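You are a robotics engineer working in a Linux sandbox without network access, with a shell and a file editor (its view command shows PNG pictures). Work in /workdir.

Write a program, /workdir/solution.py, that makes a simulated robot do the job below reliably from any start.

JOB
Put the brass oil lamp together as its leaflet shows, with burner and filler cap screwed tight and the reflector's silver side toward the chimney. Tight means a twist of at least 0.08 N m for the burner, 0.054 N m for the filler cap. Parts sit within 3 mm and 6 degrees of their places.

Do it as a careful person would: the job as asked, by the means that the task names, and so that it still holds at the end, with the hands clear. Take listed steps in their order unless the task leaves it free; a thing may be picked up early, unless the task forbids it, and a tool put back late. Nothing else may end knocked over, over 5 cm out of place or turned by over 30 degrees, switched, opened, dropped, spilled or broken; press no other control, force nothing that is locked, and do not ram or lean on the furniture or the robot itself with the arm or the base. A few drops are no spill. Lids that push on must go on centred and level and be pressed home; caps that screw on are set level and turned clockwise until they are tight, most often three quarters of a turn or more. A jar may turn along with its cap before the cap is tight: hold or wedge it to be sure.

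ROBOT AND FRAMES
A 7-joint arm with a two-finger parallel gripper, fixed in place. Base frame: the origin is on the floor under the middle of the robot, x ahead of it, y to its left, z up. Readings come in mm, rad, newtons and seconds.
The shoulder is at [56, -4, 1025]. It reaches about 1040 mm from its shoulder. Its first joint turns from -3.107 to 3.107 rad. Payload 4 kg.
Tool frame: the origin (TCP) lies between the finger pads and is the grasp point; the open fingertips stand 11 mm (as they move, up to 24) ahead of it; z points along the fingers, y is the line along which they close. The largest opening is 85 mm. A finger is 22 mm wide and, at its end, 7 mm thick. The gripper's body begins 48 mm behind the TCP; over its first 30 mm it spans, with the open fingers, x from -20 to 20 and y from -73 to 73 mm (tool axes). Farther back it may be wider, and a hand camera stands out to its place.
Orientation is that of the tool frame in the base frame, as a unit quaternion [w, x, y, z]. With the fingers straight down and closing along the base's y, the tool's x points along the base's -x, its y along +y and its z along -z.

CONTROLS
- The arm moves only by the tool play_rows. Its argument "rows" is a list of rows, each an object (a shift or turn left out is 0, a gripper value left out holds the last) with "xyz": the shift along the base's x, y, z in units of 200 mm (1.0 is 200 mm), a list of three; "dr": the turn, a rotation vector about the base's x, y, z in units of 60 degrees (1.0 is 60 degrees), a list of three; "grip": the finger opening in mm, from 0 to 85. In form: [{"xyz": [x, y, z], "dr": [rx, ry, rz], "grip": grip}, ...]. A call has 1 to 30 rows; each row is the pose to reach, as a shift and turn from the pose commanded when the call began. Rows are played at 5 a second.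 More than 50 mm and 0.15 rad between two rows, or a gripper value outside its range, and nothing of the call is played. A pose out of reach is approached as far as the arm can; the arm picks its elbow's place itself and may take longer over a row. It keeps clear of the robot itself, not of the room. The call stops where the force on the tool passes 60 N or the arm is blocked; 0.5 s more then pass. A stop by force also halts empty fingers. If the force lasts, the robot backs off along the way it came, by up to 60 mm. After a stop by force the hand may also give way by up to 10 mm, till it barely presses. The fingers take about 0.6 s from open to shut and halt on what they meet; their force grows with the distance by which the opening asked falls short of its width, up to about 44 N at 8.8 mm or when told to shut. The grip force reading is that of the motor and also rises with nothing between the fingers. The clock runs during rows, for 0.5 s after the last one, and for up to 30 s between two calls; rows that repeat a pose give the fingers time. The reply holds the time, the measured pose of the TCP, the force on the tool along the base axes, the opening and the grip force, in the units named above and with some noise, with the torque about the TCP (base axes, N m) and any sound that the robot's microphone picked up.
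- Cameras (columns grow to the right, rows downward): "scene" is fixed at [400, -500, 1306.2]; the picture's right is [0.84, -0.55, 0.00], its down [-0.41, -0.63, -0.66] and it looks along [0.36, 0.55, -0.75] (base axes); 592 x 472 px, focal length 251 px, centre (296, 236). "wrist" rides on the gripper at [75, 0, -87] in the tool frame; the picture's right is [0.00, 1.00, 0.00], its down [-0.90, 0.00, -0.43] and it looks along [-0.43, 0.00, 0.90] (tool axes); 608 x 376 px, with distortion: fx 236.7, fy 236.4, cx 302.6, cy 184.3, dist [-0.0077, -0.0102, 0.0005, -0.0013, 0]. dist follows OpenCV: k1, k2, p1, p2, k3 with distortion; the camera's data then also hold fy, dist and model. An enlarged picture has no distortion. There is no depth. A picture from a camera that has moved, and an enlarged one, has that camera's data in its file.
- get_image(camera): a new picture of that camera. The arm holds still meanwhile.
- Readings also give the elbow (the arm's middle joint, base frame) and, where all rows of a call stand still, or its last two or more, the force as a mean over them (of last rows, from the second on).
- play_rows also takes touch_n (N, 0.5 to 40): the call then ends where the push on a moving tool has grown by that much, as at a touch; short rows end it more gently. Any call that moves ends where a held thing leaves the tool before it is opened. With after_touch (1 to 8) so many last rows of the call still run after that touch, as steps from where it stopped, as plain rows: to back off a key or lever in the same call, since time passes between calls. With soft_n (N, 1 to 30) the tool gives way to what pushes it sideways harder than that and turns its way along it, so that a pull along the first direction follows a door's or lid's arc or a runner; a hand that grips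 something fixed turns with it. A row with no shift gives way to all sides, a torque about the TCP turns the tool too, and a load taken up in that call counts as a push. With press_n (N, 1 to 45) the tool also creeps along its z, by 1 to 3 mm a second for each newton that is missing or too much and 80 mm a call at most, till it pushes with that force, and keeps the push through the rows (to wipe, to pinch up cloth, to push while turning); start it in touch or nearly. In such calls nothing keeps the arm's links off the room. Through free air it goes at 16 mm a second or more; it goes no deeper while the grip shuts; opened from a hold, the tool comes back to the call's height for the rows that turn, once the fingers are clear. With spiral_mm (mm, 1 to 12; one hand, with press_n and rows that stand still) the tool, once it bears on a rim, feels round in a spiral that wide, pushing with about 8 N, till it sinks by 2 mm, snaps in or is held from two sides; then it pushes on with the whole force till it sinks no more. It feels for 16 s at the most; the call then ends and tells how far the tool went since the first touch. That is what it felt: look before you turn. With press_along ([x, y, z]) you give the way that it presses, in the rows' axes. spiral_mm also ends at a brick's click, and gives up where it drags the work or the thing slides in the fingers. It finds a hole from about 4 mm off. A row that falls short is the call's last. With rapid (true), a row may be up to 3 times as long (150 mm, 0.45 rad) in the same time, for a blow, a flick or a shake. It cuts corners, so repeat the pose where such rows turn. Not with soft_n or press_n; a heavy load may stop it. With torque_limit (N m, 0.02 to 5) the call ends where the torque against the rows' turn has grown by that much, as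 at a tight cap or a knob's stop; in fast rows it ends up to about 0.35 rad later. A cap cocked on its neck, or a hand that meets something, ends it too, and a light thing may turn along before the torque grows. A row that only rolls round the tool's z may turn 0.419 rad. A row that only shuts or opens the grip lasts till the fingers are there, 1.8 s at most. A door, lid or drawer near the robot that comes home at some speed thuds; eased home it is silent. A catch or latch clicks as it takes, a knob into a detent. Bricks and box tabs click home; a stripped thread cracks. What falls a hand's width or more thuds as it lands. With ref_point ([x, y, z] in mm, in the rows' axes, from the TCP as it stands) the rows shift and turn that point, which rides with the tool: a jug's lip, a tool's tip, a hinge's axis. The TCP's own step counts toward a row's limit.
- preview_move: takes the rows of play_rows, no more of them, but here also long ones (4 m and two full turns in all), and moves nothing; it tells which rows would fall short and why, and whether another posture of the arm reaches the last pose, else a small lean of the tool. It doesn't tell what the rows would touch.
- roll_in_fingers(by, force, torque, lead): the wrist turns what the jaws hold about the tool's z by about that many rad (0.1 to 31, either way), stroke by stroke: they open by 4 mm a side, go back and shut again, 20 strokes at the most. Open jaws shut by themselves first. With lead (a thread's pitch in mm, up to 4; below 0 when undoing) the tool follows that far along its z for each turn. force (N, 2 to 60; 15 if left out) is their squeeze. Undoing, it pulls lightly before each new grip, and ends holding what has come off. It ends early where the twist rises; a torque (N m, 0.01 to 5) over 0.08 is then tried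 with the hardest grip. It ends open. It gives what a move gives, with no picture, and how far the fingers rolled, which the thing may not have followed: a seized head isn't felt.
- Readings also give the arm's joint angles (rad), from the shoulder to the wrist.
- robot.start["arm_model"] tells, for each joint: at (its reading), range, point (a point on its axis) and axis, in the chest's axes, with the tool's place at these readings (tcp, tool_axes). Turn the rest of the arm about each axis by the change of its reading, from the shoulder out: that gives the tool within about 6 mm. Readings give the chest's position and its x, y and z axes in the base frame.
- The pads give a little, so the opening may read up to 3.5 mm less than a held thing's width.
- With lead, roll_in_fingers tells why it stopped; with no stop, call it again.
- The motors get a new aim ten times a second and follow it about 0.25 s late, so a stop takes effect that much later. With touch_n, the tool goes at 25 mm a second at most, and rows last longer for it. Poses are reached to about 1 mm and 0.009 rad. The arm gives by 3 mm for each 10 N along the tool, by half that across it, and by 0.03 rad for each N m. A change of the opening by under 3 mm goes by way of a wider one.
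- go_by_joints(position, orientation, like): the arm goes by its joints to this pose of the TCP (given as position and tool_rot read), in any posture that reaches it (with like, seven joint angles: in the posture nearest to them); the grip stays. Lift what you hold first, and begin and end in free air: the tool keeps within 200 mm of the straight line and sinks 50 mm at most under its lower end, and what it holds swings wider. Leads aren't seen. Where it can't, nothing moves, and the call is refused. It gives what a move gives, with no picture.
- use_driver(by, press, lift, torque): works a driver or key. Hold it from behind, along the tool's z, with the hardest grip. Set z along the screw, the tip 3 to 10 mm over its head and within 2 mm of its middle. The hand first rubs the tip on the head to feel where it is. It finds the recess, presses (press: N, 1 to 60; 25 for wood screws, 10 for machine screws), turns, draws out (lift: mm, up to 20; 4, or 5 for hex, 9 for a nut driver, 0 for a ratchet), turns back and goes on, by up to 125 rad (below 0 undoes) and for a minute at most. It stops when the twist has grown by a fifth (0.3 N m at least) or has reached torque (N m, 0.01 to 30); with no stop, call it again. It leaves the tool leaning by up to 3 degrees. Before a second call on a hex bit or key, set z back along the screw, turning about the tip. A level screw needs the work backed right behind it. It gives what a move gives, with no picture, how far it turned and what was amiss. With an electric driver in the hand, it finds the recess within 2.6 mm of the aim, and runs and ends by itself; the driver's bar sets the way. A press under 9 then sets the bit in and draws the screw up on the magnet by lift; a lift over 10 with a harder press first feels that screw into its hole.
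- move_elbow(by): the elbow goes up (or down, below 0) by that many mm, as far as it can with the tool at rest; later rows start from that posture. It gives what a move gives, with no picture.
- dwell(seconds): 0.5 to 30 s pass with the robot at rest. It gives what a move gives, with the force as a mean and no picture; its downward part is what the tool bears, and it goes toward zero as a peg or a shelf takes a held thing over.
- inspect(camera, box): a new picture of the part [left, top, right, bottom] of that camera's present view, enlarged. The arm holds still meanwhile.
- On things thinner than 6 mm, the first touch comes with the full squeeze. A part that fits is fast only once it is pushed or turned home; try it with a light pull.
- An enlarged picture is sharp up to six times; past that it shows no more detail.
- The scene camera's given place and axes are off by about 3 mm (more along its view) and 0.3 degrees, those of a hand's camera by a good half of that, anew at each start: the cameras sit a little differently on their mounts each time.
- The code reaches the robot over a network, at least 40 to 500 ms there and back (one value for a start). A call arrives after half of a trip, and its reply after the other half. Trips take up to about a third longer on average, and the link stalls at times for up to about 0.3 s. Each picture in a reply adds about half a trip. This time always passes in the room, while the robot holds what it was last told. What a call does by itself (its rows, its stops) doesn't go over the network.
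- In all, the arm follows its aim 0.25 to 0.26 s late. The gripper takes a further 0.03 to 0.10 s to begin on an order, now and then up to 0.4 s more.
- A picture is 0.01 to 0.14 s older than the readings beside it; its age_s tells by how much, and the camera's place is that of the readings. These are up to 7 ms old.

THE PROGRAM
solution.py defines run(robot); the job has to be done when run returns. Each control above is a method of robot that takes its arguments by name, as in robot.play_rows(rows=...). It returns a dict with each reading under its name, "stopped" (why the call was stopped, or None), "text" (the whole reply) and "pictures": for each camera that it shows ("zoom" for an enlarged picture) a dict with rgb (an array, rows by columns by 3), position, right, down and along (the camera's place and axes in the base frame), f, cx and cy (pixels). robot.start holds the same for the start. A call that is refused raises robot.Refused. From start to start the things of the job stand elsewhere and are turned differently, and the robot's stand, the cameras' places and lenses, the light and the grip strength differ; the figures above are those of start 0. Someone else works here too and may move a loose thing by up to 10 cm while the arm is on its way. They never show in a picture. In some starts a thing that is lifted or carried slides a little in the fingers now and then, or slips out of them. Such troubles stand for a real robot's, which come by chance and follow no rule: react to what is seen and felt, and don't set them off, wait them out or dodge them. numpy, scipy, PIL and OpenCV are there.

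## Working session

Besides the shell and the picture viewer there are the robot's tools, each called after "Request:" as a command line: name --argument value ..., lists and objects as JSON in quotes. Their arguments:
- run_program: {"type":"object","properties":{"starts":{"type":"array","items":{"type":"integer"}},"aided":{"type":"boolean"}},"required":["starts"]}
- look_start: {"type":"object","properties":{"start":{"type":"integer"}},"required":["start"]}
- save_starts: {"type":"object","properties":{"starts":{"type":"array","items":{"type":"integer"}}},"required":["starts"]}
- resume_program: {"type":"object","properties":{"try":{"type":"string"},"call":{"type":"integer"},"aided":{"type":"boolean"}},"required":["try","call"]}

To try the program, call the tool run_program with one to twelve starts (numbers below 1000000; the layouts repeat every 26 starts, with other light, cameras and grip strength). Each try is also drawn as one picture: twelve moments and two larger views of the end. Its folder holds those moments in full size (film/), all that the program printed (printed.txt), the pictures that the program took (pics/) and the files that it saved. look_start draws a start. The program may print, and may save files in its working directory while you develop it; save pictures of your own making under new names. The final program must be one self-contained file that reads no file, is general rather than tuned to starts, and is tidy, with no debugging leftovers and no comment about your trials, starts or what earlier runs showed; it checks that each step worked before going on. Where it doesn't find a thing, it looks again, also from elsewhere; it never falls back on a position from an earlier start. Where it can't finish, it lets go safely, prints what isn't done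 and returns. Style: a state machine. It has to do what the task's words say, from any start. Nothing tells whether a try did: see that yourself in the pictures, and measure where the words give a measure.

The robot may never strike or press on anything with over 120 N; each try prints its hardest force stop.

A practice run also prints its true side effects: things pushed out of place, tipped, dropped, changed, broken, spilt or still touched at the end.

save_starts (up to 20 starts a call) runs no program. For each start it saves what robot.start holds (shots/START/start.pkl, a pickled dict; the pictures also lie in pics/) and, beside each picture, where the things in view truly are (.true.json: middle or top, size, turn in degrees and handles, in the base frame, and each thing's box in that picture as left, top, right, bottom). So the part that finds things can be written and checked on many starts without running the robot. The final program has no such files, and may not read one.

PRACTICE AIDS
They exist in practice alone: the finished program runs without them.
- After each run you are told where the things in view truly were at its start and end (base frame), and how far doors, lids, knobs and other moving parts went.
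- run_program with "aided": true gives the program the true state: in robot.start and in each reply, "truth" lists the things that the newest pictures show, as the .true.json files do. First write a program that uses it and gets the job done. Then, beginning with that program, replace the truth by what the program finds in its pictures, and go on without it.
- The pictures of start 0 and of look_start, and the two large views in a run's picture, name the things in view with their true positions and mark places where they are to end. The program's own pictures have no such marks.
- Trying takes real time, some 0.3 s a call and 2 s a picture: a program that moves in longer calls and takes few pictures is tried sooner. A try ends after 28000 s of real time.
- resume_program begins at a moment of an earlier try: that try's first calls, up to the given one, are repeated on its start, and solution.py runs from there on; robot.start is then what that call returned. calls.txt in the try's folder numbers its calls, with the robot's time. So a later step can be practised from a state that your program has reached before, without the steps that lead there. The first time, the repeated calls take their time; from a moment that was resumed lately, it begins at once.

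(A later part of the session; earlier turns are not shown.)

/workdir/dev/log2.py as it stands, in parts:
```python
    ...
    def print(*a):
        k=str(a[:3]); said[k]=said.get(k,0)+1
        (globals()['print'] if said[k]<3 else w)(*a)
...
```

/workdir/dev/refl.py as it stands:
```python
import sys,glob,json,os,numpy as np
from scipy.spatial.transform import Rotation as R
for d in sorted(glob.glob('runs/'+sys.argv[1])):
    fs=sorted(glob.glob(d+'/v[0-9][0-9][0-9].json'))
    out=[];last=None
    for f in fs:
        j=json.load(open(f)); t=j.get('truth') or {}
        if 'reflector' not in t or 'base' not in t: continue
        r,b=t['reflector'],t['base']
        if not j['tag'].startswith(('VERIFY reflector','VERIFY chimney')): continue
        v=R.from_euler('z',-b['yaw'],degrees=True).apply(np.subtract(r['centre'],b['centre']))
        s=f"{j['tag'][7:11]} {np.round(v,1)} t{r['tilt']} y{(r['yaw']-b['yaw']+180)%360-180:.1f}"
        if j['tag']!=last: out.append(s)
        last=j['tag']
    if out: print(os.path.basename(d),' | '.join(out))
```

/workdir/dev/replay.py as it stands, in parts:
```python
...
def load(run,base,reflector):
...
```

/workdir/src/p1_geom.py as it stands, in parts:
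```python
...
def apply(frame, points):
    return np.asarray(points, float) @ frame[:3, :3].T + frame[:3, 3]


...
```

Request:
resume_program --try "050_start107" --call 44

```text
start 107: the program ran to its end; ended at 139 s after 0 calls; force stops 0; side effects: none; picture: runs/051_start107/film.png
truly, at the start (base frame, mm): lamp base middle [708.0, -51.0, 777.0], turned -89.0 degrees; round wick middle [579.0, 90.0, 767.0], turned -101.0 degrees; flame dome middle [589.0, -12.0, 757.0], turned 73.0 degrees; round reflector middle [628.0, 81.0, 803.0], turned -101.0 degrees; glass chimney middle [666.0, -221.0, 822.0], turned -124.0 degrees; filler cap middle [666.0, -335.0, 747.0], turned 112.0 degrees; burner middle [731.0, 67.0, 762.0], turned -95.0 degrees; lamp parts block middle [574.0, 91.0, 751.0], turned -101.0 degrees
truly, at the end (base frame, mm): lamp base middle [708.0, -51.0, 777.0], turned -89.0 degrees; flame dome middle [589.0, -12.0, 757.0], turned 73.0 degrees; round reflector middle [628.0, 81.0, 803.0], turned -101.0 degrees; glass chimney middle [666.0, -221.0, 822.0], turned -124.0 degrees; filler cap middle [617.0, -372.0, 747.0], turned 133.0 degrees; burner middle [731.0, 67.0, 762.0], turned -95.0 degrees; painted rose tin middle [690.0, -395.0, 751.0], turned 0.0 degrees; brown mailer left inner wall middle [580.0, -494.0, 741.0], turned to -0.0 degrees (shut 90.0, open 0.0); brown mailer left wall top middle [580.0, -520.0, 741.0], turned to -0.0 degrees (shut 90.0, open 0.0); brown mailer left back ear middle [649.0, -556.0, 741.0], turned to 0.0 degrees (shut 90.0, open 0.0); brown mailer left outer wall middle [580.0, -548.0, 741.0], turned to -0.0 degrees (shut 90.0, open 0.0); brown mailer left lid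 wing middle [720.0, -566.0, 741.0], turned to 0.0 degrees (shut 90.0, open 0.0); brown mailer left front ear middle [511.0, -555.0, 741.0], turned to -0.0 degrees (shut 90.0, open 0.0); brown mailer back wall middle [651.0, -650.0, 741.0], turned to -0.0 degrees (shut 90.0, open 0.0); brown mailer lid middle [719.0, -650.0, 741.0], turned to -0.0 degrees (shut 90.0, open 0.0); brown mailer middle [580.0, -650.0, 741.0], turned -90.0 degrees
truly, parts that move: brown mailer left inner wall turns from 90 (shut) to 0 (open) degrees: -0 at the start, -0 to -0 on the way, -0 at the end; brown mailer left wall top turns from 90 (shut) to 0 (open) degrees: -0 at the start, -0 to -0 on the way, -0 at the end; brown mailer left outer wall turns from 90 (shut) to 0 (open) degrees: -0 at the start, -0 to -0 on the way, -0 at the end; brown mailer left back ear turns from 90 (shut) to 0 (open) degrees: 0 at the start, 0 to 0 on the way, 0 at the end; brown mailer left front ear turns from 90 (shut) to 0 (open) degrees: -0 at the start, -0 to -0 on the way, -0 at the end; brown mailer left lid wing turns from 90 (shut) to 0 (open) degrees: 0 at the start, 0 to 0 on the way, 0 at the end; brown mailer back wall turns from 90 (shut) to 0 (open) degrees: -0 at the start, -0 to -0 on the way, -0 at the end; brown mailer lid turns from 90 (shut) to 0 (open) degrees: -0 at the start, -0 to -0 on the way, -0 at the end
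stopped in row 9: the held thing left the tool; the commanded pose is now the measured one | gap 0.0 | at [650.7, -326.9, 909.7]
[]
```

Request:
resume_program --try "050_start75" --call 264

```text
start 75: the program ran to its end; ended at 594 s after 0 calls; force stops 0; side effects: none; picture: runs/052_start75/film.png
truly, at the start (base frame, mm): lamp base middle [588.0, -58.0, 777.0], turned 10.0 degrees; round wick middle [615.0, 104.0, 767.0], turned -67.0 degrees; flame dome middle [428.0, -249.0, 757.0], turned -13.0 degrees; round reflector middle [661.0, 124.0, 803.0], turned -67.0 degrees; glass chimney middle [445.0, -27.0, 822.0], turned -61.0 degrees; filler cap middle [686.0, -164.0, 747.0], turned -43.0 degrees; burner middle [469.0, -144.0, 762.0], turned -162.0 degrees; lamp parts block middle [610.0, 102.0, 751.0], turned -67.0 degrees
truly, at the end (base frame, mm): lamp base middle [590.0, -57.0, 777.0], turned 6.0 degrees; round wick middle [590.0, -57.0, 832.0], turned 55.0 degrees; flame dome middle [590.0, -58.0, 844.0], turned 8.0 degrees; round reflector middle [660.0, 124.0, 803.0], turned -66.0 degrees; glass chimney middle [445.0, -27.0, 822.0], turned -61.0 degrees; filler cap middle [551.0, -73.0, 803.0], turned 33.0 degrees; burner middle [590.0, -57.0, 820.0], turned 99.0 degrees; lamp parts block middle [609.0, 101.0, 751.0], turned -66.0 degrees; oil lamp leaflet middle [891.0, -75.0, 873.0], turned -89.0 degrees; blender middle [860.0, 460.0, 975.0], turned 90.0 degrees; blender jug middle [860.0, 485.0, 1153.0], turned 90.0 degrees
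truly, parts that move: brown mailer left inner wall turns from 90 (shut) to 0 (open) degrees: -0 at the start, -0 to -0 on the way, -0 at the end; brown mailer left wall top turns from 90 (shut) to 0 (open) degrees: -0 at the start, -0 to -0 on the way, -0 at the end; brown mailer left back ear turns from 90 (shut) to 0 (open) degrees: 0 at the start, 0 to 0 on the way, 0 at the end; brown mailer left outer wall turns from 90 (shut) to 0 (open) degrees: -0 at the start, -0 to -0 on the way, -0 at the end; brown mailer left lid wing turns from 90 (shut) to 0 (open) degrees: 0 at the start, 0 to 0 on the way, 0 at the end; brown mailer left front ear turns from 90 (shut) to 0 (open) degrees: -0 at the start, -0 to -0 on the way, -0 at the end; brown mailer back wall turns from 90 (shut) to 0 (open) degrees: -0 at the start, -0 to -0 on the way, -0 at the end
stopped in row 8: the held thing left the tool; the commanded pose is now the measured one | gap 0.2 | at [660.1, 122.9, 962.1]
[]
```

Request:
resume_program --try "050_start107" --call 360

```text
start 107: the program ran to its end; ended at 887 s after 0 calls; force stops 0; side effects: oil lamp burner is still touched; picture: runs/053_start107/film.png
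truly, at the start (base frame, mm): lamp base middle [708.0, -51.0, 777.0], turned -89.0 degrees; round wick middle [579.0, 90.0, 767.0], turned -101.0 degrees; flame dome middle [589.0, -12.0, 757.0], turned 73.0 degrees; round reflector middle [628.0, 81.0, 803.0], turned -101.0 degrees; glass chimney middle [666.0, -221.0, 822.0], turned -124.0 degrees; filler cap middle [666.0, -335.0, 747.0], turned 112.0 degrees; burner middle [731.0, 67.0, 762.0], turned -95.0 degrees; lamp parts block middle [574.0, 91.0, 751.0], turned -101.0 degrees
truly, at the end (base frame, mm): lamp base middle [708.0, -50.0, 777.0], turned -90.0 degrees; flame dome middle [589.0, -12.0, 757.0], turned 73.0 degrees; round reflector middle [628.0, 81.0, 803.0], turned -101.0 degrees; glass chimney middle [666.0, -221.0, 822.0], turned -124.0 degrees; filler cap middle [555.0, -258.0, 747.0], turned 158.0 degrees; burner middle [732.0, 68.0, 879.0], turned -95.0 degrees; lamp parts block middle [574.0, 91.0, 751.0], turned -101.0 degrees; oil lamp leaflet middle [925.0, -47.0, 873.0], turned -84.0 degrees; blender middle [910.0, 410.0, 975.0], turned 90.0 degrees
truly, parts that move: brown mailer left inner wall turns from 90 (shut) to 0 (open) degrees: -0 at the start, -0 to -0 on the way, -0 at the end; brown mailer left wall top turns from 90 (shut) to 0 (open) degrees: -0 at the start, -0 to -0 on the way, -0 at the end; brown mailer left back ear turns from 90 (shut) to 0 (open) degrees: 0 at the start, 0 to 0 on the way, 0 at the end; brown mailer left outer wall turns from 90 (shut) to 0 (open) degrees: -0 at the start, -0 to -0 on the way, -0 at the end; brown mailer left lid wing turns from 90 (shut) to 0 (open) degrees: 0 at the start, 0 to 0 on the way, 0 at the end; brown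 mailer left front ear turns from 90 (shut) to 0 (open) degrees: -0 at the start, -0 to -0 on the way, -0 at the end; brown mailer back wall turns from 90 (shut) to 0 (open) degrees: -0 at the start, -0 to -0 on the way, -0 at the end; brown mailer lid turns from 90 (shut) to 0 (open) degrees: -0 at the start, -0 to -0 on the way, -0 at the end
None | gap 54.4 | at [732.4, 66.9, 902.8]
[]
```

```bash
cd /workdir; cp keep/solution_048.py solution.py; md5sum solution.py runs/050_start108/solution.py
```

```text
3346250e5fce185e1c4ee8799f904093  solution.py
3346250e5fce185e1c4ee8799f904093  runs/050_start108/solution.py
```

```bash
cd /workdir; cmp solution.py runs/050_start107/solution.py && echo same-as-tested; grep -nE "open\(|pickle|json|truth|\.save\(|imwrite|TODO|debug|start [0-9]" solution.py; grep -n "print(" solution.py; sed -n 1,22p solution.py; cat dev/off.py dev/reflx.py | head -70; python dev/refl.py '04[0-6]_*' | tail -14
```

```text
same-as-tested
1752:            print(f"The hand could not be lifted clear: {trouble}.")
1754:        print(f"Not done: {', '.join(missing)} ({self.trouble})." if missing else "The lamp is assembled.")
"""Assembles the oil lamp: filler cap, burner, wick, flame dome, reflector, chimney.

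Lengths are in mm, angles in rad, poses are 4 x 4 matrices in the base frame.
A part's own frame has its origin in the middle of its foot and z along its axis.
"""
import copy
import enum
import itertools
from collections import namedtuple

import cv2
import numpy as np
from scipy import ndimage
from scipy.spatial.transform import Rotation

# ----------------------------------------------------------------------------- geometry

DEG = np.pi / 180
UP = np.array([0.0, 0.0, 1.0])


class Setback(Exception):
from d6 import *
import types,time,re,pickle
def make(run,mount=None):
    fs,M=setup(run); s=int(run.split('start')[1])%26
    st=pickle.load(open(f'/workdir/shots/{s}/start.pkl','rb')); w=World(); rb=types.SimpleNamespace(start=st); arm=Arm(rb,w); e=Eyes(rb,arm,w); e.mount[:]=M
    return fs,w,arm,e,Planner(arm,w)
def calibrated(run):
    fs,w,arm,e,pl=make(run)
    sv=[P(f,e.mount) for f in fs[:8]]; w.map=TableMap(sv,740.); w.poses={k:tpose(fs[8]['truth'],k) for k in SOLIDS if k in fs[8]['truth']}
    w.put('base',e.calibrate([P(f,e.mount) for f in fs[8:12]]+sv))
    return fs,w,arm,e,pl
def state(run,call):
    """world from the truth at the last picture before `call`, arm at that picture"""
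    fs,w,arm,e,pl=calibrated(run); f=[f for f in fs if f['call']<=call][-1]
    w.poses={k:shifted(tpose(f['truth'],k),(w.table-740)*UP) for k in SOLIDS if k in f['truth']}; w.map.mark_clutter(w.solids())
    arm.tool=tool_of(f); arm.reply=dict(arm.reply); arm.reply['joint angles']=list(arm.reach.joints(arm.tool)); arm.gap=arm.opening=f['gap']
    return fs,w,arm,e,pl,f
def why(arm,goal,n=4):
    s=arm.coordinates(arm.tool,near=arm.roll); en=arm.coordinates(goal); w=arm.world
    low=w.table+215 if np.linalg.norm((en-s)[:2])>70 and not arm.held else 0
    for r in itertools.islice(arm.routes(s,en,low),n):
        print(np.array(r).round(1).tolist())
        for a,b in zip(r,r[1:]):
            bad=[arm.reach.joints(t).round(2) for t in arm.leg(a,b,40,False) if not arm.reach.allows(t,-.1)]
            print('   room',round(w.clearance(arm.leg(a,b,14,False),arm.points(),(arm.held,),True,True),1),bad[:1])
def snap(run,call):
    """job restored from a snapshot, and the frames"""
    import zlib
    fs,M=setup(run); s=int(run.split('start')[1])%26
    st=pickle.load(open(f'/workdir/shots/{s}/start.pkl','rb')); job=Job(types.SimpleNamespace(start=st))
    n=max(k for k in (int(p[-7:-4]) for p in glob.glob(run+'/snap*.bin')) if k<=call)
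    d=pickle.loads(zlib.decompress(open(f'{run}/snap{n:03d}.bin','rb').read())); vars(job).update(d['job']); vars(job.world).update(d['world']); vars(job.arm).update(d['arm']); job.eyes.mount[:]=d['mount']
    m=job.world.map=TableMap.__new__(TableMap); vars(m).update(d['map']); m.room=m.room.astype(float)
    m.points=np.stack(np.meshgrid(*[np.arange(a,b,m.CELL) for a,b in zip(m.LOW,m.HIGH)],[job.world.table],indexing='ij'),-1)[:,:,0]; m.mark_borders()
    return fs,job,job.world,job.eyes
def at(job,f):
    p=P(f,job.eyes.mount); job.arm.tool=p.tool; job.arm.gap=f['gap']
    if job.arm.held: job.world.put(job.arm.held,p.tool@job.arm.in_hand)
    return p


def _exp(robot):
    job=Job(robot); state=State.SURVEY
    def step(state):
        try: return getattr(job,state.name.lower())()
        except Setback as t: job.trouble=str(t); return State.RECOVER
    while state is not State.NEXT: state=step(state)
    job.begin('reflector'); state=State.LOCATE
    for _ in range(30):
        if state is State.RELEASE: break
        if state is State.NEXT: state=State.LOCATE
        state=step(state)
    arm=job.arm; goal=job.plan.seated('reflector',arm.in_hand,job.spin); seat=job.world.seat('reflector'); in_hand=arm.in_hand
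    X,Y=seat[:3,0],seat[:3,1]
    def read():
        robot.dwell(seconds=2); robot.get_image(camera='scene'); t=LOG.truth
        v=rot(z=-t['base']['yaw']*DEG)@np.subtract(t['reflector']['centre'],t['base']['centre'])
        return f"[g{arm.gap:.1f} y{(arm.place-goal[:3,3])@Y:.1f} {v[1]:.0f} t{t['reflector']['tilt']}]"
    for rep,strat in itertools.product(range(2),STRATS):
        out=[]; arm.held=None
        for op in strat.split():
            if op[0]=='g': arm.set_opening(float(op[1:]))
            if op[0]=='y': arm.shift(float(op[1:])*Y,step=0.5)
            if op[0]=='r': out.append(read())
        LOG.f.write(f"XX {strat}: {' '.join(out)}\n")
        arm.settle(goal,within=0.5); arm.grasp('reflector'); arm.shift(8*UP,step=4); arm.settle(shifted(goal,8*UP),in_hand[:3,3],within=0.4,tries=3)
        arm.shift(-13*UP,step=2.0,rest=2,touch_n=3)
    arm.let_go(26); arm.shift(60*UP)
STRATS=['g7.5 r g26 r','g9 r g26 r','g4 g7.5 g11 g26 r','y0.7 g7.5 r g26 r','g26 g7.5 r g26 r','g8 y2.5 r y-2.5 r g26 r','g14 y5 r y-3 r g26 r']
_run=_exp
```

```bash
cd /workdir; ls start0/pics shots/0/pics 2>/dev/null; python - <<'E'
import json,glob,numpy as np
from scipy.spatial.transform import Rotation as R
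j=json.load(open(sorted(glob.glob('shots/0/pics/*true.json'))[0]))
print(json.dumps(j)[:2500])
for d in sorted(glob.glob('runs/0[34]*'))[::-1]:
    fs=sorted(glob.glob(d+'/v[0-9][0-9][0-9].json'))
    if not fs: continue
    t=json.load(open(fs[-1])).get('truth') or {}
    if 'reflector' in t and 'base' in t:
        r,b=t['reflector'],t['base']
        print(d,np.round(R.from_euler('z',-b['yaw'],degrees=True).apply(np.subtract(r['centre'],b['centre'])),1),r['tilt'],r['size'])
E
```

```text
shots/0/pics:
000_scene.json
000_scene.png
000_scene.true.json
000_wrist.json
000_wrist.png
000_wrist.true.json

start0/pics:
000_scene.json
000_scene.png
000_wrist.json
000_wrist.png
{"time_s": 0.0, "things": [{"name": "lamp base", "centre": [659.0, -172.0, 777.0], "size": [120.0, 120.0, 74.0], "yaw": -73.0, "tilt": 0, "foot_top_z": [740.0, 814.0], "box": [290, 229, 335, 277]}, {"name": "round wick", "centre": [630.0, 26.0, 767.0], "size": [11.0, 11.0, 47.0], "yaw": -94.0, "tilt": 0, "foot_top_z": [744.0, 791.0], "box": [265, 208, 269, 217]}, {"name": "flame dome", "centre": [583.0, -472.0, 757.0], "size": [37.0, 37.0, 34.0], "yaw": 56.0, "tilt": 0, "foot_top_z": [740.0, 774.0], "box": [359, 364, 381, 387]}, {"name": "round reflector", "centre": [680.0, 23.0, 803.0], "size": [84.0, 9.0, 117.0], "yaw": -94.0, "tilt": 2, "foot_top_z": [745.0, 862.0], "box": [273, 183, 286, 212]}, {"name": "glass chimney", "centre": [641.0, -304.0, 822.0], "size": [58.0, 58.0, 165.0], "yaw": -102.0, "tilt": 0, "foot_top_z": [740.0, 905.0], "box": [328, 252, 357, 308]}, {"name": "filler cap", "centre": [661.0, -370.0, 747.0], "size": [25.0, 24.0, 15.0], "yaw": -9.0, "tilt": 0, "foot_top_z": [740.0, 755.0], "box": [356, 308, 368, 320]}, {"name": "burner", "centre": [565.0, 30.0, 775.0], "size": [55.0, 55.0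, 45.0], "yaw": -94.0, "tilt": 0, "foot_top_z": [753.0, 798.0], "box": [237, 209, 256, 227]}, {"name": "lamp parts block", "centre": [625.0, 27.0, 751.0], "size": [80.0, 180.0, 22.0], "yaw": -94.0, "tilt": 0, "foot_top_z": [740.0, 762.0], "box": [234, 200, 297, 240]}]}
runs/037_start125 [ 0.9 41.1 78. ] 3 [84.0, 9.0, 117.0]
runs/034_start9 [-137.1 -143.8  -33. ] 90 [84.0, 9.0, 117.0]
runs/034_start5 [ 108.1 -121.8   26. ] 2 [84.0, 9.0, 117.0]
runs/034_start24 [ 447.7  -24.3 -773. ] 90 [84.0, 9.0, 117.0]
runs/034_start21 [-39.4 133.6  33. ] 25 [84.0, 9.0, 117.0]
runs/034_start19 [  19.6 -189.4   -2. ] 98 [84.0, 9.0, 117.0]
runs/034_start16 [ -142.6 -1021.5  -773. ] 90 [84.0, 9.0, 117.0]
runs/034_start13 [-193.7 -219.1 -773. ] 90 [84.0, 9.0, 117.0]
runs/034_start0 [-181.    78.3   26. ] 2 [84.0, 9.0, 117.0]
runs/033_start8 [-161.7 -113.5   26. ] 2 [84.0, 9.0, 117.0]
runs/033_start5 [ 108.3 -123.2   26. ] 2 [84.0, 9.0, 117.0]
runs/033_start4 [ 18.1 203.3  26. ] 2 [84.0, 9.0, 117.0]
runs/033_start23 [103.5 166.6  26. ] 2 [84.0, 9.0, 117.0]
runs/033_start19 [ -55.9 -203.4   26. ] 2 [84.0, 9.0, 117.0]
runs/033_start18 [143.6 127.5  26. ] 2 [84.0, 9.0, 117.0]
runs/033_start15 [-180.    39.6   26. ] 2 [84.0, 9.0, 117.0]
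runs/033_start12 [  85.5 -131.1   26. ] 2 [84.0, 9.0, 117.0]
runs/033_start1 [-149.    59.6   26. ] 2 [84.0, 9.0, 117.0]
runs/033_start0 [-178.7   81.2   26. ] 2 [84.0, 9.0, 117.0]
runs/031_start20 [-0.7 41.2 78. ] 3 [84.0, 9.0, 117.0]
runs/030_start20 [-141.9 -145.2   26. ] 2 [84.0, 9.0, 117.0]
```

```bash
cd /workdir; grep -rh "^XX" runs/*/log.txt | head -30; grep -rl "^XX" runs/*/log.txt; python dev/refl.py '0[0-3]*' | tail -25
```

```text
021_start9 refl [ 0.9 41.7 78. ] t3 y0.0 | chim [ 0.9 41.7 78. ] t3 y0.0
026_start1 refl [-0.1 41.1 78. ] t3 y0.0 | chim [-0.1 41.1 78. ] t3 y0.0
026_start10 refl [ 0.  43.1 78. ] t1 y1.0 | chim [ 0.  43.1 78. ] t1 y0.0
026_start11 refl [-0.1 41.3 78. ] t3 y0.0 | chim [-0.1 41.3 78. ] t3 y0.0
026_start12 refl [ 0.1 41.  78. ] t3 y0.0 | chim [ 0.1 41.  78. ] t3 y0.0
026_start13 refl [ 0.3 42.  78. ] t3 y0.0 | chim [ 0.3 42.  78. ] t3 y0.0
026_start14 refl [ 0.  41.1 78. ] t3 y0.0 | chim [ 0.  41.1 78. ] t3 y0.0
026_start15 refl [ 0.  41.3 78. ] t3 y0.0 | chim [ 0.  41.3 78. ] t3 y0.0
026_start3 refl [ 0. 41. 78.] t3 y0.0 | chim [ 0. 41. 78.] t3 y0.0
026_start4 refl [-0.2 40.8 78. ] t3 y0.0 | chim [-0.2 40.8 78. ] t3 y0.0
026_start6 refl [-0.5 41.  78. ] t3 y0.0 | chim [-0.5 41.  78. ] t3 y0.0
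026_start8 refl [-0.7 40.8 78. ] t3 y0.0 | chim [-0.7 40.8 78. ] t3 y0.0
027_start16 refl [-0.4 41.2 78. ] t3 y0.0 | chim [-0.4 41.2 78. ] t3 y0.0
027_start17 refl [ 0.3 41.  78. ] t3 y0.0 | chim [ 0.3 41.  78. ] t3 y0.0
027_start18 refl [ 0.  41.1 78. ] t3 y0.0 | chim [ 0.  41.1 78. ] t3 y0.0
027_start19 refl [-0.4 41.  78. ] t3 y0.0 | chim [-0.4 41.  78. ] t3 y0.0
027_start2 refl [ 0.  41.1 78. ] t3 y0.0 | chim [ 0.  41.1 78. ] t3 y0.0
027_start20 refl [ 0.1 41.2 78. ] t3 y0.0 | chim [ 0.1 41.2 78. ] t3 y0.0
027_start21 refl [ 0.1 41.1 78. ] t3 y0.0 | chim [ 0.1 41.1 78. ] t3 y0.0
027_start22 refl [ 0.5 40.7 78. ] t3 y0.0 | chim [ 0.5 40.7 78. ] t3 y0.0
027_start23 refl [-0.2 43.6 78. ] t0 y0.0 | chim [-0.2 43.6 78. ] t0 y0.0
027_start24 refl [-0.2 41.4 78. ] t3 y0.0 | chim [-0.2 41.4 78. ] t3 y0.0
027_start25 refl [ 0.7 41.1 78. ] t3 y0.0 | chim [ 0.7 41.1 78. ] t3 y0.0
027_start7 refl [-0.9 41.6 78. ] t3 y0.0 | chim [-0.9 41.6 78. ] t3 y0.0
031_start20 refl [-0.7 41.2 78. ] t3 y0.0
```

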